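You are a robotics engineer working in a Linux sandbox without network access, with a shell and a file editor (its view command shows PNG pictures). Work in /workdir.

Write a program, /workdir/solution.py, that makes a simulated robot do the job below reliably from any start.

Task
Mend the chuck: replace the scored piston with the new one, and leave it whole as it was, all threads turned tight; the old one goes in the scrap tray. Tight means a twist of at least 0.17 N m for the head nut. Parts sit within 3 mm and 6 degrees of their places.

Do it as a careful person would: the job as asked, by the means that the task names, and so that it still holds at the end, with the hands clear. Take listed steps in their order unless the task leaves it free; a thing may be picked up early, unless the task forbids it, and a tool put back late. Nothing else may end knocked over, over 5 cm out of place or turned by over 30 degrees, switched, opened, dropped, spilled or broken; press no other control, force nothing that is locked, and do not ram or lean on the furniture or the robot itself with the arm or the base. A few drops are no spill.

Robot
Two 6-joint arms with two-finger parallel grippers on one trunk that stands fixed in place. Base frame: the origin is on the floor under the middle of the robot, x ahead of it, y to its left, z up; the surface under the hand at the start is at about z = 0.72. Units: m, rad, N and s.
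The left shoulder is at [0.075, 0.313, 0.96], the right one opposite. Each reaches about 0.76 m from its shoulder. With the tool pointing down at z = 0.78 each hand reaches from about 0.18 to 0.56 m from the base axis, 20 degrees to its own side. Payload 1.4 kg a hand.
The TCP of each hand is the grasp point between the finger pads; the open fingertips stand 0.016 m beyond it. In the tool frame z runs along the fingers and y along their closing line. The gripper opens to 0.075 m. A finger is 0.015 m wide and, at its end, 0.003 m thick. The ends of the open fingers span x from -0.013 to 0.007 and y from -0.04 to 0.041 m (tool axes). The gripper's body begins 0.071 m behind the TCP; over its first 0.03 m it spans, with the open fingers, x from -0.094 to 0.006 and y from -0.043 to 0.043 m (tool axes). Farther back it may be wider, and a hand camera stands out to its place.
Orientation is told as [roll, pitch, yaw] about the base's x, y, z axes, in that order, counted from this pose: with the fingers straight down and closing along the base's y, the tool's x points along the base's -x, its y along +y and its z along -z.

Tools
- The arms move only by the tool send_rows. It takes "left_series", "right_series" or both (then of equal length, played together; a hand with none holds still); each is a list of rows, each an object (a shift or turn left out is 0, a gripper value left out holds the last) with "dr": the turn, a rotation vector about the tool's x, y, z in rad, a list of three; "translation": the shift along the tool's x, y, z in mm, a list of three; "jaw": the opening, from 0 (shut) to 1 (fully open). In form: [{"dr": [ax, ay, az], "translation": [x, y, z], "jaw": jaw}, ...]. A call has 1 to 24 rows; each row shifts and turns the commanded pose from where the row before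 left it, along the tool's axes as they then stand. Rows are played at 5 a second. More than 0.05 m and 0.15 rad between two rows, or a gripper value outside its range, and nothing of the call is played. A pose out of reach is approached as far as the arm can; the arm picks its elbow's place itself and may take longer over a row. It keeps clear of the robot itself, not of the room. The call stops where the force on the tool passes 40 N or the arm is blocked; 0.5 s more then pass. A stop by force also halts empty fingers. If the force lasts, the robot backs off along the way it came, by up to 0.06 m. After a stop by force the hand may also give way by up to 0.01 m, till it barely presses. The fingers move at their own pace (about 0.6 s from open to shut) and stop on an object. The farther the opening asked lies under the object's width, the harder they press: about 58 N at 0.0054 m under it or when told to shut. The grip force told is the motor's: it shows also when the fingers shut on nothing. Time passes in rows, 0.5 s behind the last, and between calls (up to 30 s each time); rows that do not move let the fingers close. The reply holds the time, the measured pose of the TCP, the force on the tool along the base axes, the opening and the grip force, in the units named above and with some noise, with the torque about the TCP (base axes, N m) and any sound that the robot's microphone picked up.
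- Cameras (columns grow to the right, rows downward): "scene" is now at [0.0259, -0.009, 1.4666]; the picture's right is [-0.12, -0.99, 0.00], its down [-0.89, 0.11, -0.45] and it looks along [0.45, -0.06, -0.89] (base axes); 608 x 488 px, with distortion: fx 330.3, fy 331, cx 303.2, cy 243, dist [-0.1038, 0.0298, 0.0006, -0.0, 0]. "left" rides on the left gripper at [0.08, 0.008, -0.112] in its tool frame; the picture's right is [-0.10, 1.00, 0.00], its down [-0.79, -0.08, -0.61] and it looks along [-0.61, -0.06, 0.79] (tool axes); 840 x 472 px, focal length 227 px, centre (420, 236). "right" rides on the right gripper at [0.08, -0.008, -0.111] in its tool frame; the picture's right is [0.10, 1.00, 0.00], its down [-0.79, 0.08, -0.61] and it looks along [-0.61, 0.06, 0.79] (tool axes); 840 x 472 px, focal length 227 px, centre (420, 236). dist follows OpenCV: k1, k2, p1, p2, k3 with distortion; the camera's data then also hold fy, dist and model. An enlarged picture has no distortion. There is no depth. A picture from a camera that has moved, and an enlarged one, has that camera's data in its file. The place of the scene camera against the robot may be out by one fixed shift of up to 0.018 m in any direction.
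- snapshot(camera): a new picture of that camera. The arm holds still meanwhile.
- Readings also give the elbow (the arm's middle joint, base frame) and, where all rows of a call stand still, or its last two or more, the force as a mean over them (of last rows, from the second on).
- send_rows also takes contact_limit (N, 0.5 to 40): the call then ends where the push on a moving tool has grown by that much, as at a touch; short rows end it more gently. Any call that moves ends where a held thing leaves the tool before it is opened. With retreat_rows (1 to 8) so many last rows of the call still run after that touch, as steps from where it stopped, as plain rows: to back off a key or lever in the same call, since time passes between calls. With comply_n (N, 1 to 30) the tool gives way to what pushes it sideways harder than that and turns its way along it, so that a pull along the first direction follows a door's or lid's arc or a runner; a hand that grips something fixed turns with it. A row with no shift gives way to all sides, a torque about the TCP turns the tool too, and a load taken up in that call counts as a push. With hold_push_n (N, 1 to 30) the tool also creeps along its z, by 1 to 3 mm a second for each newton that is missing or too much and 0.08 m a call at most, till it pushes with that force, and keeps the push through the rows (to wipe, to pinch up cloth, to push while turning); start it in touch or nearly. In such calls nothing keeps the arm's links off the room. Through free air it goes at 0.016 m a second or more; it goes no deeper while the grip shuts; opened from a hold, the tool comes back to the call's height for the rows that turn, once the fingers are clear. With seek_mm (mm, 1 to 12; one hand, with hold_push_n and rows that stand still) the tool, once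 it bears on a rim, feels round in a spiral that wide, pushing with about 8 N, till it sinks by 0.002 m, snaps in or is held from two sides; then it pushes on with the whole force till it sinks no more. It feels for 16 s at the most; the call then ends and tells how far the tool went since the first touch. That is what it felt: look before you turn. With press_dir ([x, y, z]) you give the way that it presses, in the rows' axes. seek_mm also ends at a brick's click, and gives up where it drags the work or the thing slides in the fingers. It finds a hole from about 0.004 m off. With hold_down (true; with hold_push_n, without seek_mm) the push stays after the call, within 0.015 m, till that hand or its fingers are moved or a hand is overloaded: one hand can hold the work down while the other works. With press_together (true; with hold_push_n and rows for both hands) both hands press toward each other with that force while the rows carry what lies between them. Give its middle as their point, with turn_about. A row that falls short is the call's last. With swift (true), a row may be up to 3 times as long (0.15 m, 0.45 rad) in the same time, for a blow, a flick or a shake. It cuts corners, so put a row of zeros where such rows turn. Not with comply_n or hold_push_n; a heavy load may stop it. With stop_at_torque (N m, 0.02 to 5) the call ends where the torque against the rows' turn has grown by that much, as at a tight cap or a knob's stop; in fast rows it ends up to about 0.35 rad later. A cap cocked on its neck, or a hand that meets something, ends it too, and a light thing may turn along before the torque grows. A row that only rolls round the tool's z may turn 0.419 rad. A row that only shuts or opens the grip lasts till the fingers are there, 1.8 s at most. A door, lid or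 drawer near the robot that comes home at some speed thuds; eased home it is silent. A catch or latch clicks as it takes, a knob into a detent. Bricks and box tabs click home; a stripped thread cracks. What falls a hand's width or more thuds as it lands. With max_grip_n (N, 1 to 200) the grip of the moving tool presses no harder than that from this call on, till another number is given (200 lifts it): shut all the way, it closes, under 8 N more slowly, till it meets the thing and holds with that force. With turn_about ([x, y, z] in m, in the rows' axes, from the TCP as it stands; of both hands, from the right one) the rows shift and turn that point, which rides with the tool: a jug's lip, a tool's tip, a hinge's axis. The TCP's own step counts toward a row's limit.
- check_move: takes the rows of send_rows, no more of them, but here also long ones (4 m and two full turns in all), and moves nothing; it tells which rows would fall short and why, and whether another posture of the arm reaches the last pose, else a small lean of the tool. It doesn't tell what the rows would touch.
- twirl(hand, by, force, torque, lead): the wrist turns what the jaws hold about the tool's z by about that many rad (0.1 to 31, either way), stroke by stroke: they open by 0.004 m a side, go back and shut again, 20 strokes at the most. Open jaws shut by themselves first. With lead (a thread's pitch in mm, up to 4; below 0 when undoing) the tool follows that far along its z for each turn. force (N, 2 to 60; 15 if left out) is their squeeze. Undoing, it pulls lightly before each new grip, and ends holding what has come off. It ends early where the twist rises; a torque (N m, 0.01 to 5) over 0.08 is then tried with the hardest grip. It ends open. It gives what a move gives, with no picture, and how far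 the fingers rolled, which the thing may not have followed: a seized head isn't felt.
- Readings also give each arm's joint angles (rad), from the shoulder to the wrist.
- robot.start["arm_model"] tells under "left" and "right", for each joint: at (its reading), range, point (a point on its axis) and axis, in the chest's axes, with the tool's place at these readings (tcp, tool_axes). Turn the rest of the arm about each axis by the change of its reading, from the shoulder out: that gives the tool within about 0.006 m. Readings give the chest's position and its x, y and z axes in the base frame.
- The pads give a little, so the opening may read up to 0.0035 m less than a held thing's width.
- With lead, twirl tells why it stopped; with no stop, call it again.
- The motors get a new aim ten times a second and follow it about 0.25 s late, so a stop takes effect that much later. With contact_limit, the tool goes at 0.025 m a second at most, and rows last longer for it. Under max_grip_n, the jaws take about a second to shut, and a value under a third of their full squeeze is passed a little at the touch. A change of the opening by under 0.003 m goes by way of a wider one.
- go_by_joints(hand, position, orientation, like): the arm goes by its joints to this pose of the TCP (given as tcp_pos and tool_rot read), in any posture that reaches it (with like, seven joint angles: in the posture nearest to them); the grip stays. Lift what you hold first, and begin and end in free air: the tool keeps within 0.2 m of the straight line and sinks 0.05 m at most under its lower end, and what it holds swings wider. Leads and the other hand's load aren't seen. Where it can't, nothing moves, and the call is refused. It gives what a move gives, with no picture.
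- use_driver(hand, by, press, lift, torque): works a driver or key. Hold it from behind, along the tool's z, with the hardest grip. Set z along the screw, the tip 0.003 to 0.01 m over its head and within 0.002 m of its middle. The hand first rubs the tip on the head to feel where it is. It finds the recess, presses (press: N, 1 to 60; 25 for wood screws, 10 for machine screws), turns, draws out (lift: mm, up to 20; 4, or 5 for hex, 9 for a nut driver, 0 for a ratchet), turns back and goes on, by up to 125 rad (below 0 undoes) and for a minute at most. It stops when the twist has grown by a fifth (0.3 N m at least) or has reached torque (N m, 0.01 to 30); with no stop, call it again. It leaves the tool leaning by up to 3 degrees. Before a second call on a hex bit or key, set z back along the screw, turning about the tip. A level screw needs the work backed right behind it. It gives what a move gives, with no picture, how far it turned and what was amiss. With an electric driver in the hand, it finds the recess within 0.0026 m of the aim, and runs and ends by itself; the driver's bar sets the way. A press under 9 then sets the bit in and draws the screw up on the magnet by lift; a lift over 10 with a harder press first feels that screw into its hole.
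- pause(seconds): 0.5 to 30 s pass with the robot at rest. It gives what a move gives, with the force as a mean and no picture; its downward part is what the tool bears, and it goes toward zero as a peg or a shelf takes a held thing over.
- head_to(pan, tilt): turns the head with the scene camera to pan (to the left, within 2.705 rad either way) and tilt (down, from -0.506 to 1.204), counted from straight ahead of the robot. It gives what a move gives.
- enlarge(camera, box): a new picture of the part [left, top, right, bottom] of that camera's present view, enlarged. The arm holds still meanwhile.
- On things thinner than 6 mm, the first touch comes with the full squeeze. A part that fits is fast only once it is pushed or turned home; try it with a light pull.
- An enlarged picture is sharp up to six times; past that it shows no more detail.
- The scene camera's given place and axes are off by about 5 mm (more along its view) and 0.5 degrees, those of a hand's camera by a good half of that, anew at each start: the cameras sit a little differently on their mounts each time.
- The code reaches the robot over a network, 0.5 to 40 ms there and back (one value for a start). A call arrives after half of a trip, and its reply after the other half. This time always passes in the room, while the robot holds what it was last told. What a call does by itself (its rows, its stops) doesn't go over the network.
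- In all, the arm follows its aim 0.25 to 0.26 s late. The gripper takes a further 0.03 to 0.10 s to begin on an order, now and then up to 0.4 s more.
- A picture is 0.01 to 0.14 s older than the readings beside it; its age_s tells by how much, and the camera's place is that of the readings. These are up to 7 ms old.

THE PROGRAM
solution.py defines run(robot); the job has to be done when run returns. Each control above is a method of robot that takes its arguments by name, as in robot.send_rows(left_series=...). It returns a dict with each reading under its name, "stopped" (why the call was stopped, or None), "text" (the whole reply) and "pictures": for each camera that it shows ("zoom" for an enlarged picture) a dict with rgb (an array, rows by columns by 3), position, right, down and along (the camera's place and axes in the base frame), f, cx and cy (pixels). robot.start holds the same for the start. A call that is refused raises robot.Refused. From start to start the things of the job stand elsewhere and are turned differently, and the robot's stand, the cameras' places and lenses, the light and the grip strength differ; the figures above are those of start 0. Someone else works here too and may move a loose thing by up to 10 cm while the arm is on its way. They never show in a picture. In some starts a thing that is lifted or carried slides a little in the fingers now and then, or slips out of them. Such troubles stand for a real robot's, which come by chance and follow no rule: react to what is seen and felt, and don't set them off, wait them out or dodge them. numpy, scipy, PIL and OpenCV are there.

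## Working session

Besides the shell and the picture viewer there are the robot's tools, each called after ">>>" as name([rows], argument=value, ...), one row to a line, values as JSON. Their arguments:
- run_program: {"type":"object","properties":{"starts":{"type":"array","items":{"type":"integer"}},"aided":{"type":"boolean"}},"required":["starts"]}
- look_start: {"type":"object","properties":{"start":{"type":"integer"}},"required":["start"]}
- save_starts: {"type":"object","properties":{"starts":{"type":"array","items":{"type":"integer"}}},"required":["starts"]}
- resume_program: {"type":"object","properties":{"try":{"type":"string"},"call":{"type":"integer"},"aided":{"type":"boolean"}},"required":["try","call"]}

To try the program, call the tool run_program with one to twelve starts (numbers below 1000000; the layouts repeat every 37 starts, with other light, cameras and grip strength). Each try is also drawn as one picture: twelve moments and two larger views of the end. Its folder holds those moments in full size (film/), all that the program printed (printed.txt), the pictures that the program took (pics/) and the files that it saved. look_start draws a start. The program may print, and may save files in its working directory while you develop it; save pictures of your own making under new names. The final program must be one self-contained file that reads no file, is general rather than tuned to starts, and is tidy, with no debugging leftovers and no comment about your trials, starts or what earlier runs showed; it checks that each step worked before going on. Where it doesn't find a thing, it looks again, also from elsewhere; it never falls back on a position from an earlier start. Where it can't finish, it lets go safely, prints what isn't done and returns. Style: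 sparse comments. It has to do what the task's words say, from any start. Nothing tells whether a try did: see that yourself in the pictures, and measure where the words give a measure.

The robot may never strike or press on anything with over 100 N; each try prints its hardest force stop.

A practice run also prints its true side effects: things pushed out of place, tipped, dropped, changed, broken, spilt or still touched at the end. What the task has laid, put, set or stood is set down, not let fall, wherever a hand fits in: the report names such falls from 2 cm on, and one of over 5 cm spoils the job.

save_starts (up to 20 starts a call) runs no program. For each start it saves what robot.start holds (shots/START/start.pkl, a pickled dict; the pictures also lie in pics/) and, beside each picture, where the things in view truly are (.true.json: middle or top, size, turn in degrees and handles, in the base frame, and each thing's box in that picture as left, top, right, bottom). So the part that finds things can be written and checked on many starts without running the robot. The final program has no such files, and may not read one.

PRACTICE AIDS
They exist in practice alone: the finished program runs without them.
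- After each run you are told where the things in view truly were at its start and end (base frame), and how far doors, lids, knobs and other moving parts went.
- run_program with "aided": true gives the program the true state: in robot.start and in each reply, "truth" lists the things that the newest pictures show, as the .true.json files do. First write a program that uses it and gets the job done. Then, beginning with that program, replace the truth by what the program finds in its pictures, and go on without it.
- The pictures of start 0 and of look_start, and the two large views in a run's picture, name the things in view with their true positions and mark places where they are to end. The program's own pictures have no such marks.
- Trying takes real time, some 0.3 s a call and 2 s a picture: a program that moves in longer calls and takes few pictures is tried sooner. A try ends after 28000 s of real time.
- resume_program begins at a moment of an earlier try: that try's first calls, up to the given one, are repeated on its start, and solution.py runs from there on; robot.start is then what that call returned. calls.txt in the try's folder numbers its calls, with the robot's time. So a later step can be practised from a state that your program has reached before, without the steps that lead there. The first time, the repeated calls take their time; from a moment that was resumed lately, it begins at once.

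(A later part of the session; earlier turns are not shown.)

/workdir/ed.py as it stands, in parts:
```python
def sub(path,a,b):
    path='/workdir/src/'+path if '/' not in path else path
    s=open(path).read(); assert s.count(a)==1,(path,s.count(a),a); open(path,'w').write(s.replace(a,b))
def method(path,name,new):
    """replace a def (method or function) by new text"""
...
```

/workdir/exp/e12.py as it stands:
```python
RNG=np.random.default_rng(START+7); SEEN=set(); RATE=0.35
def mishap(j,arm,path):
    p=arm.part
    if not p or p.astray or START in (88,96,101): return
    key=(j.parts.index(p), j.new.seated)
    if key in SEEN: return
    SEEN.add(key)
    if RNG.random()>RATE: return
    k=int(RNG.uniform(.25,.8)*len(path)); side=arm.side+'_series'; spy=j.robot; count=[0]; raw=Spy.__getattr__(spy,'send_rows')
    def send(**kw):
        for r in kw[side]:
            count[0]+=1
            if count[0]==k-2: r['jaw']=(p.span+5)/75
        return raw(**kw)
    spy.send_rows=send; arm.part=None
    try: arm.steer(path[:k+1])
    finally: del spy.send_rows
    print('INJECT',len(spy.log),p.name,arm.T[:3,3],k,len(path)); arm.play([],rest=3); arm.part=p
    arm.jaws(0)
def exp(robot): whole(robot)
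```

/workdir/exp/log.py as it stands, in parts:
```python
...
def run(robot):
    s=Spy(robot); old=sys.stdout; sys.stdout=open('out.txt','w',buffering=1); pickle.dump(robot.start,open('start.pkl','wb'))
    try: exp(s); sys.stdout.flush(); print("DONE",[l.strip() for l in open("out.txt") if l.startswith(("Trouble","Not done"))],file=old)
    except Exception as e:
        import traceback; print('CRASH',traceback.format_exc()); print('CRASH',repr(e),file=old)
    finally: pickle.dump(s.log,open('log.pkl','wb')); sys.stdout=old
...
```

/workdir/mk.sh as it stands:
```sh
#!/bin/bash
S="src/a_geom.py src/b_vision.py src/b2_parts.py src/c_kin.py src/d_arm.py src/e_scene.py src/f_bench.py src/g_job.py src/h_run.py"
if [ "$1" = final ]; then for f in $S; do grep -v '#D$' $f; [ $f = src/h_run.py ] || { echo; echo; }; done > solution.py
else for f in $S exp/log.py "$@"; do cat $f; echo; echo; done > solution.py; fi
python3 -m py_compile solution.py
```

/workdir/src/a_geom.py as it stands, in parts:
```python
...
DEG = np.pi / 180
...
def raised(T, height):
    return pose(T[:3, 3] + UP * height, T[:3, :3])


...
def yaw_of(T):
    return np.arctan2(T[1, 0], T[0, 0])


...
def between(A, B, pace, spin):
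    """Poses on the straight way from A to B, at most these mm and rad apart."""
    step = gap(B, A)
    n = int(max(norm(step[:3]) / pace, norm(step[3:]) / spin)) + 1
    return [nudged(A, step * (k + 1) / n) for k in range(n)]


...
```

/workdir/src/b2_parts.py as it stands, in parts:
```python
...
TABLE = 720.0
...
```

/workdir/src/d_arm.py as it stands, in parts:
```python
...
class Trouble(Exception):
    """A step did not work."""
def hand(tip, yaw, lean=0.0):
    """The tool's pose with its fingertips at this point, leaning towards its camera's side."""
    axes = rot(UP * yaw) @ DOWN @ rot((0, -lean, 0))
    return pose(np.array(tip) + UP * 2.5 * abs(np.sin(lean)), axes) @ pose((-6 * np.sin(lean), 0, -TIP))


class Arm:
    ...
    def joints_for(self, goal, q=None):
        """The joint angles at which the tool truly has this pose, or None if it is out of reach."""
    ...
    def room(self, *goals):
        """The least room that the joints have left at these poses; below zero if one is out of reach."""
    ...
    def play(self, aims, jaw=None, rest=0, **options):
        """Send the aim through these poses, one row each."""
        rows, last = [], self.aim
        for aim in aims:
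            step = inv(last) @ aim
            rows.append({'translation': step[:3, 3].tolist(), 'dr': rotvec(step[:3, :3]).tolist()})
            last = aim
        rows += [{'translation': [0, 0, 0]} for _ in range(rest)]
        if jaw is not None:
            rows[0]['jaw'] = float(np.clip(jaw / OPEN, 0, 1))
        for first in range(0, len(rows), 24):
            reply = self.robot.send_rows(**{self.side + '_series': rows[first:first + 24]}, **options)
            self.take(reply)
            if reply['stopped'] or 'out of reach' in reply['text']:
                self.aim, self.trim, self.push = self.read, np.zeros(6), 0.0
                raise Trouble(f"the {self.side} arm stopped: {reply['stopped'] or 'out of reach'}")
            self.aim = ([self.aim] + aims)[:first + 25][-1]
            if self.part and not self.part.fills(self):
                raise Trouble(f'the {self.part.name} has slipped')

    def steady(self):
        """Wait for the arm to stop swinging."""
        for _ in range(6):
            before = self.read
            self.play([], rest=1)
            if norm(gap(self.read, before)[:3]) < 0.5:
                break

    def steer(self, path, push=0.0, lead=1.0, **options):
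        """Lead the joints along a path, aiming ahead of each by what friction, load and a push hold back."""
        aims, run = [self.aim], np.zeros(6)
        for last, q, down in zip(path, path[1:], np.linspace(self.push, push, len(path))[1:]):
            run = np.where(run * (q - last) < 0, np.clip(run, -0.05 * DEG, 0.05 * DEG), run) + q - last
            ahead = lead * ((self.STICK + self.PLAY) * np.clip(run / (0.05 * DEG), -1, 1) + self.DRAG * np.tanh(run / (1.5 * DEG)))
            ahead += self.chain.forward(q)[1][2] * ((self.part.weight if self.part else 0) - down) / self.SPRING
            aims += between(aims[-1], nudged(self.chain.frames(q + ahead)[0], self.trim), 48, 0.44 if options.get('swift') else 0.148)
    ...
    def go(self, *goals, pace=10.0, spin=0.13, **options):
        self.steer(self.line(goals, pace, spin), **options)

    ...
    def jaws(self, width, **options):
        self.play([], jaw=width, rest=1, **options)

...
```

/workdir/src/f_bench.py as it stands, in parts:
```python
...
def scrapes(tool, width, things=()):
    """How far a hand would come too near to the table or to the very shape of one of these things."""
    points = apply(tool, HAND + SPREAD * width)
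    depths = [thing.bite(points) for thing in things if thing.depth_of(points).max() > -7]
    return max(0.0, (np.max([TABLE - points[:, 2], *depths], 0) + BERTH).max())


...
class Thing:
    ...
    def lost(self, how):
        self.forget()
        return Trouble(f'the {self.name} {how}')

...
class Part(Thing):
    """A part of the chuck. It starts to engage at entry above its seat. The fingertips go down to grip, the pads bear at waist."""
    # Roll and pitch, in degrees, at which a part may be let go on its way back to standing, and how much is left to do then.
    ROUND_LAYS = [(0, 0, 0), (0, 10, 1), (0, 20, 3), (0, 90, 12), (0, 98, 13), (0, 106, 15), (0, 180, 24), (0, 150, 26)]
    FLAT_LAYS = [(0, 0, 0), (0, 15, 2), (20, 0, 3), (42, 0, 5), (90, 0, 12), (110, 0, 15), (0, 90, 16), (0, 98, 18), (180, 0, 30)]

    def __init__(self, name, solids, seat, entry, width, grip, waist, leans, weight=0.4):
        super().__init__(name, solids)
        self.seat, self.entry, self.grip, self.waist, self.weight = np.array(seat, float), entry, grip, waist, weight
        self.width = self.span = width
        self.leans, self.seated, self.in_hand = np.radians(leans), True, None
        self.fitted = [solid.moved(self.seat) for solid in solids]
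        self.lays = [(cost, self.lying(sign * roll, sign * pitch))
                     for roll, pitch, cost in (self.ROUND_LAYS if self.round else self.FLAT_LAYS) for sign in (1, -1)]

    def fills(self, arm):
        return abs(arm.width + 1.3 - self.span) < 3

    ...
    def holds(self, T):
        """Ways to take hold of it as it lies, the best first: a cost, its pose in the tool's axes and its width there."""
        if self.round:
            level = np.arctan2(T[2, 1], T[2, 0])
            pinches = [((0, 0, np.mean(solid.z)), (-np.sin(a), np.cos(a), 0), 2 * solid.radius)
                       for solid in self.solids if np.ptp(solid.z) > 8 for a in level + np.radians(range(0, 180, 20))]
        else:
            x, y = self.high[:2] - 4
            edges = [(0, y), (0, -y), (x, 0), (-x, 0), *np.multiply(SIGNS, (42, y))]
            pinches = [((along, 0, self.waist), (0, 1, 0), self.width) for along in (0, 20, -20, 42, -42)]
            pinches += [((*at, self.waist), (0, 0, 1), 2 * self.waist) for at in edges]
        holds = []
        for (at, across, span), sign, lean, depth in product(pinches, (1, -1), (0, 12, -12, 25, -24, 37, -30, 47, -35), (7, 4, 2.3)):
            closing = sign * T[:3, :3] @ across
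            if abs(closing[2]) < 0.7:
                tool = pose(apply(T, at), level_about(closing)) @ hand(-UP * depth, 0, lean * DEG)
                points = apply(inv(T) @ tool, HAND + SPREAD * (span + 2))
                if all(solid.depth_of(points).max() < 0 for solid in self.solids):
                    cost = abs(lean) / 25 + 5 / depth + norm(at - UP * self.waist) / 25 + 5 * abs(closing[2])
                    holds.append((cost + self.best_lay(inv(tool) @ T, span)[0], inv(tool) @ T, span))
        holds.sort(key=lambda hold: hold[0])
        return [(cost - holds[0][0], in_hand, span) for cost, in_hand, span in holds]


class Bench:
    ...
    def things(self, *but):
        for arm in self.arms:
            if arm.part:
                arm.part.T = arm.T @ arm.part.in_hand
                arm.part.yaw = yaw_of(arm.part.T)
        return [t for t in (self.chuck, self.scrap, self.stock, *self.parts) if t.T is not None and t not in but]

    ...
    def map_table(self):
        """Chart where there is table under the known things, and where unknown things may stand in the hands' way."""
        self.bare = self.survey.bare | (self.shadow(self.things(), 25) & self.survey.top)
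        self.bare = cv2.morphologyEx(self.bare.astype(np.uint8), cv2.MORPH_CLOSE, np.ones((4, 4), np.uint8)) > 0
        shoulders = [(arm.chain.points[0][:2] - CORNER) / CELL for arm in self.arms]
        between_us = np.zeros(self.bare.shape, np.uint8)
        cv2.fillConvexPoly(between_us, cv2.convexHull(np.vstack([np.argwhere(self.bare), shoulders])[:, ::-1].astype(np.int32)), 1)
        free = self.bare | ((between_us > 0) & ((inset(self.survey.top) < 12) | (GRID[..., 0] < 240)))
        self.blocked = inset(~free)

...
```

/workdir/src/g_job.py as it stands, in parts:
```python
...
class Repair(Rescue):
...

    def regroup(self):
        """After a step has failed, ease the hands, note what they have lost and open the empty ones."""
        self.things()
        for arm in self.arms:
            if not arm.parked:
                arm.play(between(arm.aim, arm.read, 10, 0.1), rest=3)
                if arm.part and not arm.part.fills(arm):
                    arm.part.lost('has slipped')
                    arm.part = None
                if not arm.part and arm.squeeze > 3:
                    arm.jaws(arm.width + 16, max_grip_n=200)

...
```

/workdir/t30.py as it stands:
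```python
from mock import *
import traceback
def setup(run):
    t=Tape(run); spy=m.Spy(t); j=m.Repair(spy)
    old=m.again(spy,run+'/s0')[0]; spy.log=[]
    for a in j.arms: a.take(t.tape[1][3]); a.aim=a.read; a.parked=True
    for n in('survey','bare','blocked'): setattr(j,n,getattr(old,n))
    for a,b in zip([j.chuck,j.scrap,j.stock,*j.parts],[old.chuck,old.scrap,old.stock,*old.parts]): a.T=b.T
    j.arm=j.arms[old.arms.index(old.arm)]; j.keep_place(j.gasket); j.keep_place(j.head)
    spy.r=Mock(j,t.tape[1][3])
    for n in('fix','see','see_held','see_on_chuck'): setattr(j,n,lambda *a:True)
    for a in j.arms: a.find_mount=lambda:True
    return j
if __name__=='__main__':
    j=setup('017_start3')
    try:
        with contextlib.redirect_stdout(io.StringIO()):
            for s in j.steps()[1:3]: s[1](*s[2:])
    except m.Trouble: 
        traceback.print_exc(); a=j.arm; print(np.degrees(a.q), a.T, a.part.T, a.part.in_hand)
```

>>> run_program(starts=[88,96,101,0,9,18,31,32,36,11,5,22], aided=true)

```text
start 88: the program ran to its end; ended at 749 s after 546 calls; force stops 0; side effects: none; picture: runs/022_start88/film.png
truly, at the start (base frame, m): new piston middle [0.511, -0.27, 0.742], turned -138.0 degrees; head gasket middle [0.485, 0.178, 0.788], turned -90.0 degrees; jaw head middle [0.485, 0.178, 0.808], turned -90.0 degrees; head nut middle [0.485, 0.223, 0.826], turned -90.0 degrees; head nut middle [0.485, 0.133, 0.826], turned -90.0 degrees; scrap tray top [0.45, -0.104, 0.724], turned 126.0 degrees; scrap tray middle [0.45, -0.104, 0.732], turned 126.0 degrees; spray bottle trigger middle [0.566, 0.612, 1.125], turned to -0.0 degrees (shut 0.0, open 20.0); spray bottle middle [0.6, 0.6, 1.035], turned -20.0 degrees; blue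 piston tray middle [0.415, -0.272, 0.725], turned -90.0 degrees; sponge middle [0.52, 0.77, 0.916]
truly, at the end (base frame, m): new piston middle [0.485, 0.178, 0.788], turned -70.0 degrees; head gasket middle [0.485, 0.178, 0.788], turned -90.0 degrees; jaw head middle [0.484, 0.178, 0.808], turned -90.0 degrees; head nut middle [0.734, 0.128, 0.731], turned 9.0 degrees; head nut middle [0.485, 0.133, 0.826], turned -149.0 degrees; scored piston middle [0.452, -0.103, 0.746], turned -137.0 degrees; scrap tray top [0.45, -0.104, 0.724], turned 126.0 degrees; scrap tray middle [0.45, -0.104, 0.732], turned 126.0 degrees; blue piston tray middle [0.415, -0.272, 0.725], turned -90.0 degrees; leaflet middle [0.838, -0.004, 0.853], turned -93.0 degrees
truly, parts that move: spray bottle trigger turns from 0 (shut) to 20 (open) degrees: -0 at the start, -0 to -0 on the way, -0 at the end
DONE ['Trouble: the left arm stopped: stopped in row 11 (left hand): the held thing left the tool; the commanded pose is now the measured one.', 'Trouble: the head nut has slipped.', 'Trouble: the head nut has slipped.', 'Trouble: the head nut has slipped.', 'Trouble: the head nut has slipped.', 'Trouble: the head nut has slipped.', 'Trouble: the head nut has slipped.', 'Not done: fit the head nut; clear the hands', 'Trouble: the head nut has slipped.', 'Trouble: the head nut has slipped.', 'Trouble: the head nut has slipped.', 'Trouble: the head nut has slipped.', 'Trouble: the head nut has slipped.', 'Trouble: the head nut has slipped.', 'Trouble: the head nut has slipped.']

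start 96: the program ran to its end; ended at 478 s after 324 calls; force stops 0; side effects: none; picture: runs/022_start96/film.png
truly, at the start (base frame, m): new piston middle [0.348, -0.226, 0.746], turned 155.0 degrees; head gasket middle [0.435, 0.228, 0.788], turned -90.0 degrees; jaw head middle [0.435, 0.228, 0.808], turned -90.0 degrees; head nut middle [0.435, 0.273, 0.826], turned -90.0 degrees; head nut middle [0.435, 0.183, 0.826], turned -90.0 degrees; scrap tray top [0.337, -0.046, 0.724], turned -89.0 degrees; scrap tray middle [0.337, -0.046, 0.732], turned -89.0 degrees; blue piston tray middle [0.38, -0.255, 0.725], turned -72.0 degrees; leaflet middle [0.68, 0.108, 0.853], turned -86.0 degrees; spray bottle middle [0.55, 0.65, 1.035], turned -20.0 degrees
truly, at the end (base frame, m): new piston middle [0.436, 0.228, 0.788], turned -154.0 degrees; head gasket middle [0.435, 0.228, 0.789], turned -90.0 degrees; guide bush middle [0.539, 0.325, 0.727], turned -111.0 degrees; jaw head middle [0.388, 0.37, 0.737], turned 0.0 degrees; head nut middle [0.385, 0.101, 0.729], turned -61.0 degrees; head nut middle [0.449, 0.102, 0.729], turned -39.0 degrees; scored piston middle [0.338, -0.048, 0.746], turned -132.0 degrees; scrap tray top [0.338, -0.046, 0.724], turned -89.0 degrees; leaflet middle [0.68, 0.108, 0.853], turned -86.0 degrees; spray bottle middle [0.55, 0.65, 1.035], turned -20.0 degrees; blue piston tray middle [0.38, -0.255, 0.725], turned -72.0 degrees; scrap tray middle [0.338, -0.046, 0.732], turned -89.0 degrees
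truly, parts that move: drawer slides from 0 (shut) to 475 (open) mm: 0 at the start, 0 to 0 on the way, 0 at the end
DONE ['Trouble: the left arm stopped: stopped in row 10 (left hand): the held thing left the tool; the commanded pose is now the measured one.', 'Trouble: the guide bush has slipped.', 'Trouble: the guide bush has slipped.', 'Trouble: the guide bush has slipped.', 'Trouble: the guide bush has slipped.', 'Trouble: the guide bush has slipped.', 'Trouble: the guide bush has slipped.', 'Not done: fit the guide bush; fit the jaw head; fit the head nut; fit the head nut; clear the hands', 'Trouble: the guide bush has slipped.', 'Trouble: the guide bush has slipped.', 'Trouble: the guide bush has slipped.', 'Trouble: the guide bush has slipped.', 'Trouble: the guide bush has slipped.', 'Trouble: the guide bush has slipped.', 'Trouble: the guide bush has slipped.']

start 101: the program ran to its end; ended at 846 s after 599 calls; force stops 0; side effects: none; picture: runs/022_start101/film.png
truly, at the start (base frame, m): new piston middle [0.358, 0.005, 0.742], turned -120.0 degrees; head gasket middle [0.485, 0.228, 0.788], turned -90.0 degrees; jaw head middle [0.485, 0.228, 0.808], turned -90.0 degrees; head nut middle [0.485, 0.273, 0.826], turned -90.0 degrees; head nut middle [0.485, 0.183, 0.826], turned -90.0 degrees; scrap tray top [0.513, -0.023, 0.724], turned 33.0 degrees; blue piston tray middle [0.415, -0.222, 0.725], turned -90.0 degrees; scrap tray middle [0.513, -0.023, 0.732], turned 33.0 degrees; spray bottle middle [0.6, 0.65, 1.035], turned -20.0 degrees
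truly, at the end (base frame, m): new piston middle [0.486, 0.228, 0.788], turned -87.0 degrees; head gasket middle [0.485, 0.227, 0.788], turned -90.0 degrees; jaw head middle [0.485, 0.228, 0.808], turned -90.0 degrees; head nut middle [0.485, 0.273, 0.826], turned 41.0 degrees; head nut middle [0.485, 0.183, 0.826], turned -72.0 degrees; scored piston middle [0.515, -0.024, 0.746], turned -132.0 degrees; scrap tray top [0.513, -0.023, 0.724], turned 33.0 degrees; blue piston tray middle [0.415, -0.222, 0.725], turned -90.0 degrees
truly, parts that move: spray bottle trigger turns from 0 (shut) to 20 (open) degrees: -0 at the start, -0 to -0 on the way, -0 at the end; drawer slides from 0 (shut) to 475 (open) mm: 0 at the start, 0 to 0 on the way, 0 at the end
DONE []

start 0: the program ran to its end; ended at 326 s after 202 calls; force stops 0; side effects: none; picture: runs/022_start0/film.png
truly, at the start (base frame, m): new piston middle [0.276, -0.257, 0.742], turned -57.0 degrees; head gasket middle [0.435, 0.178, 0.788], turned -90.0 degrees; jaw head middle [0.435, 0.178, 0.808], turned -90.0 degrees; head nut middle [0.435, 0.223, 0.826], turned -90.0 degrees; head nut middle [0.435, 0.133, 0.826], turned -90.0 degrees; scrap tray top [0.453, -0.068, 0.724], turned 18.0 degrees; scrap tray middle [0.453, -0.068, 0.732], turned 18.0 degrees; blue piston tray middle [0.365, -0.272, 0.725], turned -90.0 degrees; spray bottle middle [0.55, 0.6, 1.035], turned -20.0 degrees; sponge middle [0.47, 0.77, 0.916]; leaflet middle [0.661, -0.014, 0.853], turned -91.0 degrees
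truly, at the end (base frame, m): new piston middle [0.276, -0.257, 0.742], turned -57.0 degrees; head gasket middle [0.435, 0.178, 0.789], turned -90.0 degrees; guide bush middle [0.312, 0.128, 0.727], turned -78.0 degrees; jaw head middle [0.388, 0.32, 0.737], turned 0.0 degrees; head nut middle [0.39, 0.05, 0.729], turned -50.0 degrees; head nut middle [0.502, 0.306, 0.729], turned -60.0 degrees; scored piston middle [0.435, 0.178, 0.788], turned -90.0 degrees; scrap tray top [0.453, -0.068, 0.724], turned 18.0 degrees; scrap tray middle [0.453, -0.068, 0.732], turned 18.0 degrees; leaflet middle [0.661, -0.014, 0.853], turned -91.0 degrees; blue piston tray middle [0.365, -0.272, 0.725], turned -90.0 degrees
truly, parts that move: drawer slides from 0 (shut) to 475 (open) mm: 0 at the start, 0 to 0 on the way, 0 at the end
DONE ['Trouble: the guide bush has slipped.', 'Trouble: the guide bush has slipped.', 'Trouble: the guide bush has slipped.', 'Trouble: the guide bush has slipped.', 'Trouble: the guide bush has slipped.', 'Trouble: the guide bush has slipped.', 'Trouble: the guide bush has slipped.', 'Not done: take off the guide bush; take off the gasket; scrap the scored piston; fit the new piston; fit the gasket; fit the guide bush; fit the jaw head; fit the head nut; fit the head nut; clear the hands', 'Trouble: the guide bush has slipped.', 'Trouble: the guide bush has slipped.', 'Trouble: the guide bush has slipped.', 'Trouble: the guide bush has slipped.', 'Trouble: the guide bush has slipped.', 'Trouble: the guide bush has slipped.', 'Trouble: the guide bush has slipped.']

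start 9: the program ran to its end; ended at 287 s after 173 calls; force stops 0; side effects: none; picture: runs/022_start9/film.png
truly, at the start (base frame, m): new piston middle [0.527, -0.155, 0.742], turned 167.0 degrees; head gasket middle [0.485, 0.128, 0.788], turned -90.0 degrees; jaw head middle [0.485, 0.128, 0.808], turned -90.0 degrees; head nut middle [0.485, 0.173, 0.826], turned -90.0 degrees; head nut middle [0.485, 0.083, 0.826], turned -90.0 degrees; scrap tray top [0.493, -0.031, 0.724], turned -71.0 degrees; scrap tray middle [0.493, -0.031, 0.732], turned -71.0 degrees; blue piston tray middle [0.415, -0.322, 0.725], turned -90.0 degrees; spray bottle middle [0.6, 0.55, 1.035], turned -20.0 degrees; spray bottle trigger middle [0.566, 0.562, 1.125], turned to -0.0 degrees (shut 0.0, open 20.0)
truly, at the end (base frame, m): new piston middle [0.527, -0.155, 0.742], turned 167.0 degrees; head gasket middle [0.485, 0.128, 0.789], turned -89.0 degrees; guide bush middle [0.485, 0.128, 0.795], turned -90.0 degrees; jaw head middle [0.442, 0.327, 0.737], turned 140.0 degrees; head nut middle [0.4, 0.044, 0.729], turned 173.0 degrees; head nut middle [0.529, 0.251, 0.729], turned 37.0 degrees; scored piston middle [0.486, 0.128, 0.788], turned -90.0 degrees; scrap tray top [0.493, -0.031, 0.724], turned -71.0 degrees; scrap tray middle [0.493, -0.031, 0.732], turned -71.0 degrees; leaflet middle [0.728, -0.021, 0.853], turned -76.0 degrees; blue piston tray middle [0.415, -0.322, 0.725], turned -90.0 degrees; spray bottle middle [0.6, 0.55, 1.035], turned -20.0 degrees; spray bottle trigger middle [0.566, 0.562, 1.125], turned to -0.0 degrees (shut 0.0, open 20.0)
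truly, parts that move: spray bottle trigger turns from 0 (shut) to 20 (open) degrees: -0 at the start, -0 to -0 on the way, -0 at the end
DONE ['Trouble: the jaw head has slipped.', 'Trouble: the jaw head has slipped.', 'Trouble: the jaw head has slipped.', 'Trouble: the jaw head has slipped.', 'Trouble: the jaw head has slipped.', 'Trouble: the jaw head has slipped.', 'Trouble: the jaw head has slipped.', 'Not done: take off the jaw head; take off the guide bush; take off the gasket; scrap the scored piston; fit the new piston; fit the gasket; fit the guide bush; fit the jaw head; fit the head nut; fit the head nut; clear the hands', 'Trouble: the jaw head has slipped.', 'Trouble: the jaw head has slipped.', 'Trouble: the jaw head has slipped.', 'Trouble: the jaw head has slipped.', 'Trouble: the jaw head has slipped.', 'Trouble: the jaw head has slipped.', 'Trouble: the jaw head has slipped.']

start 18: the program ran to its end; ended at 158 s after 93 calls; force stops 0; side effects: none; picture: runs/022_start18/film.png
truly, at the start (base frame, m): new piston middle [0.443, -0.093, 0.742], turned 167.0 degrees; head gasket middle [0.485, 0.228, 0.788], turned -90.0 degrees; jaw head middle [0.485, 0.228, 0.808], turned -90.0 degrees; head nut middle [0.485, 0.273, 0.826], turned -90.0 degrees; head nut middle [0.485, 0.183, 0.826], turned -90.0 degrees; scrap tray top [0.565, -0.222, 0.724], turned -90.0 degrees; blue piston tray middle [0.415, -0.222, 0.725], turned -90.0 degrees; scrap tray middle [0.565, -0.222, 0.732], turned -90.0 degrees
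truly, at the end (base frame, m): new piston middle [0.443, -0.093, 0.742], turned 167.0 degrees; head gasket middle [0.485, 0.228, 0.788], turned -90.0 degrees; jaw head middle [0.485, 0.228, 0.808], turned -90.0 degrees; head nut middle [0.485, 0.249, 0.834], turned 17.0 degrees; head nut middle [0.485, 0.183, 0.826], turned -90.0 degrees; scrap tray top [0.565, -0.222, 0.724], turned -90.0 degrees; leaflet middle [0.731, 0.107, 0.853], turned -88.0 degrees; blue piston tray middle [0.415, -0.222, 0.725], turned -90.0 degrees
DONE ['Trouble: the head nut has slipped.', 'Trouble: the head nut has slipped.', 'Trouble: the head nut has slipped.', 'Trouble: the head nut has slipped.', 'Trouble: the head nut has slipped.', 'Trouble: the head nut has slipped.', 'Trouble: the head nut has slipped.', 'Not done: take off the head nut; take off the head nut; take off the jaw head; take off the guide bush; take off the gasket; scrap the scored piston; fit the new piston; fit the gasket; fit the guide bush; fit the jaw head; fit the head nut; fit the head nut; clear the hands', 'Trouble: the head nut has slipped.', 'Trouble: the head nut has slipped.', 'Trouble: the head nut has slipped.', 'Trouble: the head nut has slipped.', 'Trouble: the head nut has slipped.', 'Trouble: the head nut has slipped.', 'Trouble: the head nut has slipped.']

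start 31: the program ran to its end; ended at 279 s after 178 calls; force stops 0; side effects: none; picture: runs/022_start31/film.png
truly, at the start (base frame, m): new piston middle [0.278, 0.02, 0.742], turned 136.0 degrees; head gasket middle [0.435, 0.228, 0.788], turned -90.0 degrees; jaw head middle [0.435, 0.228, 0.808], turned -90.0 degrees; head nut middle [0.435, 0.273, 0.826], turned -90.0 degrees; head nut middle [0.435, 0.183, 0.826], turned -90.0 degrees; scrap tray top [0.515, -0.222, 0.724], turned -90.0 degrees; blue piston tray middle [0.365, -0.222, 0.725], turned -90.0 degrees; scrap tray middle [0.515, -0.222, 0.732], turned -90.0 degrees
truly, at the end (base frame, m): new piston middle [0.278, 0.02, 0.742], turned 136.0 degrees; head gasket middle [0.435, 0.228, 0.788], turned -90.0 degrees; jaw head middle [0.435, 0.228, 0.808], turned -90.0 degrees; head nut middle [0.394, 0.1, 0.729], turned -51.0 degrees; head nut middle [0.445, 0.116, 0.729], turned -57.0 degrees; scrap tray top [0.515, -0.222, 0.724], turned -90.0 degrees; leaflet middle [0.778, 0.152, 0.853], turned -83.0 degrees; scrap tray middle [0.515, -0.222, 0.732], turned -90.0 degrees; blue piston tray middle [0.365, -0.222, 0.725], turned -90.0 degrees
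DONE ['Trouble: the head nut has slipped.', 'Trouble: the head nut has slipped.', 'Trouble: the head nut has slipped.', 'Trouble: the head nut has slipped.', 'Trouble: the head nut has slipped.', 'Trouble: the head nut has slipped.', 'Trouble: the head nut has slipped.', 'Not done: take off the head nut; take off the jaw head; take off the guide bush; take off the gasket; scrap the scored piston; fit the new piston; fit the gasket; fit the guide bush; fit the jaw head; fit the head nut; fit the head nut; clear the hands', 'Trouble: the head nut has slipped.', 'Trouble: the head nut has slipped.', 'Trouble: the head nut has slipped.', 'Trouble: the head nut has slipped.', 'Trouble: the head nut has slipped.', 'Trouble: the head nut has slipped.', 'Trouble: the head nut has slipped.']

start 32: the program ran to its end; ended at 310 s after 200 calls; force stops 0; side effects: none; picture: runs/022_start32/film.png
truly, at the start (base frame, m): new piston middle [0.531, -0.163, 0.742], turned -97.0 degrees; head gasket middle [0.485, 0.228, 0.788], turned -90.0 degrees; jaw head middle [0.485, 0.228, 0.808], turned -90.0 degrees; head nut middle [0.485, 0.273, 0.826], turned -90.0 degrees; head nut middle [0.485, 0.183, 0.826], turned -90.0 degrees; scrap tray top [0.541, -0.029, 0.724], turned 151.0 degrees; blue piston tray middle [0.415, -0.222, 0.725], turned -90.0 degrees; scrap tray middle [0.541, -0.029, 0.732], turned 151.0 degrees; spray bottle trigger middle [0.566, 0.662, 1.125], turned to -0.0 degrees (shut 0.0, open 20.0); spray bottle middle [0.6, 0.65, 1.035], turned -20.0 degrees; sponge middle [0.52, 0.82, 0.916]
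truly, at the end (base frame, m): new piston middle [0.531, -0.163, 0.742], turned -97.0 degrees; head gasket middle [0.485, 0.227, 0.789], turned -90.0 degrees; guide bush middle [0.485, 0.227, 0.795], turned -90.0 degrees; jaw head middle [0.336, 0.314, 0.742], turned 168.0 degrees; head nut middle [0.44, 0.093, 0.729], turned -114.0 degrees; head nut middle [0.407, 0.14, 0.729], turned -173.0 degrees; scored piston middle [0.485, 0.227, 0.788], turned -90.0 degrees; scrap tray top [0.541, -0.029, 0.724], turned 151.0 degrees; scrap tray middle [0.541, -0.029, 0.732], turned 151.0 degrees; blue piston tray middle [0.415, -0.222, 0.725], turned -90.0 degrees; spray bottle middle [0.6, 0.65, 1.035], turned -20.0 degrees; leaflet middle [0.788, 0.071, 0.853], turned -91.0 degrees
truly, parts that move: spray bottle trigger turns from 0 (shut) to 20 (open) degrees: -0 at the start, -0 to -0 on the way, -0 at the end
DONE ['Trouble: the jaw head has slipped.', 'Trouble: the jaw head has slipped.', 'Trouble: the jaw head has slipped.', 'Trouble: the jaw head has slipped.', 'Trouble: the jaw head has slipped.', 'Trouble: the jaw head has slipped.', 'Trouble: the jaw head has slipped.', 'Not done: take off the jaw head; take off the guide bush; take off the gasket; scrap the scored piston; fit the new piston; fit the gasket; fit the guide bush; fit the jaw head; fit the head nut; fit the head nut; clear the hands', 'Trouble: the jaw head has slipped.', 'Trouble: the jaw head has slipped.', 'Trouble: the jaw head has slipped.', 'Trouble: the jaw head has slipped.', 'Trouble: the jaw head has slipped.', 'Trouble: the jaw head has slipped.', 'Trouble: the jaw head has slipped.']

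start 36: the program ran to its end; ended at 272 s after 168 calls; force stops 0; side effects: none; picture: runs/022_start36/film.png
truly, at the start (base frame, m): new piston middle [0.446, 0.077, 0.742], turned 106.0 degrees; head gasket middle [0.485, 0.228, 0.788], turned -90.0 degrees; jaw head middle [0.485, 0.228, 0.808], turned -90.0 degrees; head nut middle [0.485, 0.273, 0.826], turned -90.0 degrees; head nut middle [0.485, 0.183, 0.826], turned -90.0 degrees; scrap tray top [0.565, -0.222, 0.724], turned -90.0 degrees; blue piston tray middle [0.415, -0.222, 0.725], turned -90.0 degrees; scrap tray middle [0.565, -0.222, 0.732], turned -90.0 degrees
truly, at the end (base frame, m): new piston middle [0.446, 0.077, 0.742], turned 106.0 degrees; head gasket middle [0.485, 0.228, 0.789], turned -90.0 degrees; jaw head middle [0.485, 0.228, 0.808], turned -90.0 degrees; head nut middle [0.398, 0.126, 0.729], turned -129.0 degrees; head nut middle [0.727, 0.143, 0.733], turned 4.0 degrees; scrap tray top [0.565, -0.222, 0.724], turned -90.0 degrees; blue piston tray middle [0.415, -0.222, 0.725], turned -90.0 degrees; leaflet middle [0.858, 0.091, 0.853], turned -86.0 degrees
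truly, parts that move: spray bottle trigger turns from 0 (shut) to 20 (open) degrees: -0 at the start, -0 to -0 on the way, -0 at the end
DONE ['Trouble: the head nut has slipped.', 'Trouble: the head nut has slipped.', 'Trouble: the head nut has slipped.', 'Trouble: the head nut has slipped.', 'Trouble: the head nut has slipped.', 'Trouble: the head nut has slipped.', 'Trouble: the head nut has slipped.', 'Not done: take off the head nut; take off the jaw head; take off the guide bush; take off the gasket; scrap the scored piston; fit the new piston; fit the gasket; fit the guide bush; fit the jaw head; fit the head nut; fit the head nut; clear the hands', 'Trouble: the head nut has slipped.', 'Trouble: the head nut has slipped.', 'Trouble: the head nut has slipped.', 'Trouble: the head nut has slipped.', 'Trouble: the head nut has slipped.', 'Trouble: the head nut has slipped.', 'Trouble: the head nut has slipped.']

start 11: the program ran to its end; ended at 395 s after 305 calls; force stops 0; side effects: none; picture: runs/022_start11/film.png
truly, at the start (base frame, m): new piston middle [0.275, -0.14, 0.742], turned -166.0 degrees; head gasket middle [0.504, -0.111, 0.788], turned -135.0 degrees; jaw head middle [0.504, -0.111, 0.808], turned -135.0 degrees; head nut middle [0.536, -0.079, 0.826], turned -135.0 degrees; head nut middle [0.472, -0.143, 0.826], turned -135.0 degrees; scrap tray top [0.328, -0.31, 0.724], turned -134.0 degrees; scrap tray middle [0.328, -0.31, 0.732], turned -134.0 degrees; blue piston tray middle [0.136, -0.38, 0.725], turned -135.0 degrees; leaflet middle [0.628, -0.413, 0.853], turned -140.0 degrees
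truly, at the end (base frame, m): new piston middle [0.275, -0.14, 0.742], turned -166.0 degrees; head gasket middle [0.505, -0.112, 0.789], turned -135.0 degrees; guide bush middle [0.505, -0.112, 0.795], turned -135.0 degrees; jaw head middle [0.395, -0.005, 0.737], turned -159.0 degrees; head nut middle [0.498, -0.246, 0.729], turned -130.0 degrees; head nut middle [0.307, -0.198, 0.729], turned -77.0 degrees; scored piston middle [0.505, -0.111, 0.788], turned -136.0 degrees; scrap tray top [0.328, -0.31, 0.724], turned -134.0 degrees; scrap tray middle [0.328, -0.31, 0.732], turned -134.0 degrees; leaflet middle [0.628, -0.413, 0.853], turned -140.0 degrees; blue piston tray middle [0.136, -0.38, 0.725], turned -135.0 degrees
DONE ['Trouble: the jaw head has slipped.', 'Trouble: the jaw head has slipped.', 'Trouble: the jaw head has slipped.', 'Trouble: the jaw head has slipped.', 'Trouble: the jaw head has slipped.', 'Trouble: the jaw head has slipped.', 'Trouble: the jaw head has slipped.', 'Not done: take off the jaw head; take off the guide bush; take off the gasket; scrap the scored piston; fit the new piston; fit the gasket; fit the guide bush; fit the jaw head; fit the head nut; fit the head nut; clear the hands', 'Trouble: the jaw head has slipped.', 'Trouble: the jaw head has slipped.', 'Trouble: the jaw head has slipped.', 'Trouble: the jaw head has slipped.', 'Trouble: the jaw head has slipped.', 'Trouble: the jaw head has slipped.', 'Trouble: the jaw head has slipped.']

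start 5: the program ran to its end; ended at 167 s after 105 calls; force stops 0; side effects: none; picture: runs/022_start5/film.png
truly, at the start (base frame, m): new piston middle [0.442, -0.113, 0.742], turned -46.0 degrees; head gasket middle [0.535, 0.228, 0.788], turned -90.0 degrees; jaw head middle [0.535, 0.228, 0.808], turned -90.0 degrees; head nut middle [0.535, 0.273, 0.826], turned -90.0 degrees; head nut middle [0.535, 0.183, 0.826], turned -90.0 degrees; scrap tray top [0.608, 0.025, 0.724], turned 93.0 degrees; blue piston tray middle [0.465, -0.222, 0.725], turned -90.0 degrees; scrap tray middle [0.608, 0.025, 0.732], turned 93.0 degrees
truly, at the end (base frame, m): new piston middle [0.442, -0.113, 0.742], turned -46.0 degrees; head gasket middle [0.535, 0.228, 0.788], turned -90.0 degrees; jaw head middle [0.535, 0.228, 0.808], turned -90.0 degrees; head nut middle [0.494, 0.357, 0.729], turned -126.0 degrees; head nut middle [0.535, 0.183, 0.826], turned -90.0 degrees; scrap tray top [0.608, 0.025, 0.724], turned 93.0 degrees; scrap tray middle [0.608, 0.025, 0.732], turned 93.0 degrees; spray bottle middle [0.65, 0.65, 1.035], turned -20.0 degrees; blue piston tray middle [0.465, -0.222, 0.725], turned -90.0 degrees; spray bottle trigger middle [0.616, 0.662, 1.125], turned to -0.0 degrees (shut 0.0, open 20.0)
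truly, parts that move: spray bottle trigger turns from 0 (shut) to 20 (open) degrees: -0 at the start, -0 to -0 on the way, -0 at the end
DONE ['Trouble: the head nut has slipped.', 'Trouble: the head nut has slipped.', 'Trouble: the head nut has slipped.', 'Trouble: the head nut has slipped.', 'Trouble: the head nut has slipped.', 'Trouble: the head nut has slipped.', 'Trouble: the head nut has slipped.', 'Not done: take off the head nut; take off the head nut; take off the jaw head; take off the guide bush; take off the gasket; scrap the scored piston; fit the new piston; fit the gasket; fit the guide bush; fit the jaw head; fit the head nut; fit the head nut; clear the hands', 'Trouble: the head nut has slipped.', 'Trouble: the head nut has slipped.', 'Trouble: the head nut has slipped.', 'Trouble: the head nut has slipped.', 'Trouble: the head nut has slipped.', 'Trouble: the head nut has slipped.', 'Trouble: the head nut has slipped.']

start 22: the program ran to its end; ended at 170 s after 108 calls; force stops 0; side effects: none; picture: runs/022_start22/film.png
truly, at the start (base frame, m): new piston middle [0.348, -0.226, 0.746], turned 155.0 degrees; head gasket middle [0.435, 0.228, 0.788], turned -90.0 degrees; jaw head middle [0.435, 0.228, 0.808], turned -90.0 degrees; head nut middle [0.435, 0.273, 0.826], turned -90.0 degrees; head nut middle [0.435, 0.183, 0.826], turned -90.0 degrees; scrap tray top [0.337, -0.046, 0.724], turned -89.0 degrees; scrap tray middle [0.337, -0.046, 0.732], turned -89.0 degrees; spray bottle trigger middle [0.516, 0.662, 1.125], turned to -0.0 degrees (shut 0.0, open 20.0); blue piston tray middle [0.38, -0.255, 0.725], turned -72.0 degrees; spray bottle middle [0.55, 0.65, 1.035], turned -20.0 degrees; sponge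 middle [0.47, 0.82, 0.916]
truly, at the end (base frame, m): new piston middle [0.348, -0.226, 0.746], turned 155.0 degrees; head gasket middle [0.435, 0.228, 0.788], turned -90.0 degrees; jaw head middle [0.435, 0.228, 0.808], turned -90.0 degrees; head nut middle [0.305, 0.16, 0.729], turned -166.0 degrees; head nut middle [0.435, 0.183, 0.826], turned -90.0 degrees; scrap tray top [0.337, -0.046, 0.724], turned -89.0 degrees; scrap tray middle [0.337, -0.046, 0.732], turned -89.0 degrees; leaflet middle [0.68, 0.108, 0.853], turned -86.0 degrees; blue piston tray middle [0.38, -0.255, 0.725], turned -72.0 degrees
truly, parts that move: spray bottle trigger turns from 0 (shut) to 20 (open) degrees: -0 at the start, -0 to -0 on the way, -0 at the end
DONE ['Trouble: the head nut has slipped.', 'Trouble: the head nut has slipped.', 'Trouble: the head nut has slipped.', 'Trouble: the head nut has slipped.', 'Trouble: the head nut has slipped.', 'Trouble: the head nut has slipped.', 'Trouble: the head nut has slipped.', 'Not done: take off the head nut; take off the head nut; take off the jaw head; take off the guide bush; take off the gasket; scrap the scored piston; fit the new piston; fit the gasket; fit the guide bush; fit the jaw head; fit the head nut; fit the head nut; clear the hands', 'Trouble: the head nut has slipped.', 'Trouble: the head nut has slipped.', 'Trouble: the head nut has slipped.', 'Trouble: the head nut has slipped.', 'Trouble: the head nut has slipped.', 'Trouble: the head nut has slipped.', 'Trouble: the head nut has slipped.']
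```

```bash
cd /workdir && python3 - <<'E'
exec(open('ed.py').read())
sub('d_arm.py',"""            if reply['stopped'] or 'out of reach' in reply['text']:
                self.aim, self.trim, self.push = self.read, np.zeros(6), 0.0
                raise Trouble(f"the {self.side} arm stopped: {reply['stopped'] or 'out of reach'}")
            self.aim = ([self.aim] + aims)[:first + 25][-1]
            if self.part and not self.part.fills(self):
                raise Trouble(f'the {self.part.name} has slipped')
""","""            self.aim = ([self.aim] + aims)[:first + 25][-1]
            stopped = reply['stopped'] or 'out of reach' in reply['text']
            if stopped:
                self.aim, self.trim, self.push = self.read, np.zeros(6), 0.0
            if self.part and not self.part.fills(self):
                raise self.give_up().lost('has slipped')
            if stopped:
                raise Trouble(f"the {self.side} arm stopped: {reply['stopped'] or 'out of reach'}")

    def carry_along(self):
        self.part.T = self.T @ self.part.in_hand
        self.part.yaw = yaw_of(self.part.T)

    def give_up(self):
        \"\"\"No longer count the part as held; tells which it was.\"\"\"
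        self.carry_along()
        part, self.part = self.part, None
        return part
""")
sub('f_bench.py',"""                arm.part.T = arm.T @ arm.part.in_hand
                arm.part.yaw = yaw_of(arm.part.T)
""","""                arm.carry_along()
""")
sub('g_job.py',"""        self.things()
        part, arm.part = arm.part, None
        arm.go(arm.T)
""","""        part = arm.give_up()
        arm.go(arm.T)
""")
method('g_job.py','regroup','''
    def regroup(self):
        """After a step has failed, ease the hands and open the empty ones."""
        for arm in self.arms:
            if not arm.parked:
                arm.play(between(arm.aim, arm.read, 10, 0.1), rest=3)
                if not arm.part and arm.squeeze > 3:
                    arm.jaws(arm.width + 16, max_grip_n=200)
''')
E
./mk.sh exp/e12.py; cat > t33.py <<'E'
from t30 import *
j=setup('017_start5'); a=j.arm
for lean in (0,25,37,47,55,65,75):
    for d in range(400,800,5):
        T=hand(a.chain.points[0]*(1,1,0)+(d,0,TABLE+10),0,lean*DEG); q=a.joints_for(T)
        if q is None: break
        if a.room(T)>DEG: ok=d; 
        if a.room(raised(T,45),T)>DEG: ok2=d
        lastq=q
    print(lean,ok,ok2,d,np.degrees(lastq),scrapes(T,40))
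print(np.degrees(a.chain.range))
E
python3 t33.py; for s in 88 96; do grep -B4 -A3 "held thing left" runs/022_start$s/out.txt | cut -c1-250 | head -9; done
```

```text
  spot gasket [  -0.9  -103.01    0.  ] 3.2
  spot jaw head [ 159.1  -102.72    0.  ] 8.4
0 490 485 495 [-0.04 80.75 25.97 72.62 90.13 -0.06] 0.0
25 600 595 605 [-0.04 80.76 26.49 46.9  90.11 -0.08] 0.0
37 650 650 655 [-0.04 82.27 27.47 32.33 90.09 -0.08] 0.0
47 690 690 695 [-0.04 87.04 22.84 22.12 90.08 -0.09] 0.0
55 715 715 720 [-0.04 88.34 25.39 10.23 90.07 -0.09] 3.4385150897230687
65 740 740 745 [-0.04 91.55 26.58 -4.19 90.05 -0.09] 29.299836736389125
75 740 740 400 [-0.04 91.55 26.58 -4.19 90.05 -0.09] 55.51951787717542
[[-148.  173.]
 [ -88.  118.]
 [   2.  175.]
 [ -88.   88.]
 [   2.  178.]
 [-118.  118.]]
  fix 520 0.70 715 [ 0.01 -0.34  0.23  0.08  0.13 -0.06]
  see 521 head nut 20 0 ('0.80 74', array([416.91,  54.89, 720.  ]), array([ 0.08, -0.72, -0.  , -0.02,  0.01, -0.  ]))
  held 532 head nut 0.71 48 [ 0.5 -0.  -0.   0.  -0.   0. ] 0.71 48 [ 0.5 -0.  -0.1 -0.  -0.4  0. ]
  travel left [489. 217. 859.] level 840.0 clash 0 28
   # 533 send_rows 732.5 ['stopped in row 11 (left hand): the held thing left the tool; the commanded pose is now the measured one']
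Trouble: the left arm stopped: stopped in row 11 (left hand): the held thing left the tool; the commanded pose is now the measured one.
TROUBLE 533
   TRUTH [('new piston', [0.485, 0.178, 0.788], -70.0, 0), ('head gasket', [0.485, 0.178, 0.788], -90.0, 0), ('jaw head', [0.484, 0.178, 0.808], -90.0, 0), ('head nut', [0.673, 0.101, 0.733], 17.0, 90), ('head nut', [0.485, 0.133, 0.826], -149.0, 0),
Trouble: the head nut has slipped.
  fix 304 0.63 323 [-0.1   0.61  0.58  0.31  0.14 -0.13]
  see 305 guide bush 20 0 ('0.72 107', array([496.62, 359.98, 719.45]), array([-0.12, -0.9 , -0.55,  0.01, -0.03,  0.  ]))
  held 310 guide bush 0.63 79 [-0.  -0.1  0.4 -0.  -0.   0. ] 0.64 79 [ 1.2 -0.  -1.  -0.1  3.1  0. ]
  travel left [429. 232. 846.] level 840.0 clash 0 20
   # 311 send_rows 460.8 ['stopped in row 10 (left hand): the held thing left the tool; the commanded pose is now the measured one']
Trouble: the left arm stopped: stopped in row 10 (left hand): the held thing left the tool; the commanded pose is now the measured one.
TROUBLE 311
   TRUTH [('new piston', [0.436, 0.228, 0.788], -154.0, 0), ('head gasket', [0.435, 0.228, 0.789], -90.0, 0), ('guide bush', [0.539, 0.325, 0.727], -111.0, 180), ('jaw head', [0.388, 0.37, 0.737], 0.0, 0), ('head nut', [0.385, 0.101, 0.729], -61.0, 0
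Trouble: the guide bush has slipped.
```

```bash
cd /workdir && python3 - <<'E'
exec(open('ed.py').read())
sub('f_bench.py',"(0, 12, -12, 25, -24, 37, -30, 47, -35), (7, 4, 2.3)):","self.LEANS, (7, 4, 2.3)):")
sub('f_bench.py',"""(0, 98, 18), (180, 0, 30)]
""","""(0, 98, 18), (180, 0, 30)]
    LEANS = (0, 12, -12, 25, -24, 37, -30, 47, -35, 53)
""")
sub('/workdir/exp/log.py','''[l.strip() for l in open("out.txt") if l.startswith(("Trouble","Not done"))]''','''[l.strip()[9:50] for l in open("out.txt") if l.startswith("Not done")],sum(l.startswith("Trouble") for l in open("out.txt")),"troubles"''')
E
./mk.sh exp/e12.py; python3 mock.py 017_start3 | grep -E "Trouble|DONE|Error"
```

```text
Trouble: the jaw head has slipped.
Traceback (most recent call last):
  File "/workdir/mock.py", line 49, in <module>
    if __name__=='__main__': go(sys.argv[1])
                             ~~^^^^^^^^^^^^^
  File "/workdir/mock.py", line 47, in go
    for k,s in enumerate(j.steps()[1:]): print("STEP",k,s[0],spy.r.t,time.process_time()); assert j.persist(*s[1:])
                                                                                                  ~~~~~~~~~^^^^^^^^
  File "solution.py", line 1896, in persist
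    step(*parts)
    ~~~~^^^^^^^^
  File "solution.py", line 1867, in put_on
    self.locate(part)
    ~~~~~~~~~~~^^^^^^
  File "solution.py", line 1625, in locate
    print('FOUND', len(self.robot.log), part.name, apply(part.T, part.middle), tilt_of(part.T) / DEG); truth(self.robot, part.name.split()[-1])  #D
                                                   ~~~~~^^^^^^^^^^^^^^^^^^^^^
  File "solution.py", line 39, in apply
    return np.asarray(points, float) @ T[:3, :3].T + T[:3, 3]
                                       ~^^^^^^^^
TypeError: 'NoneType' object is not subscriptable
```

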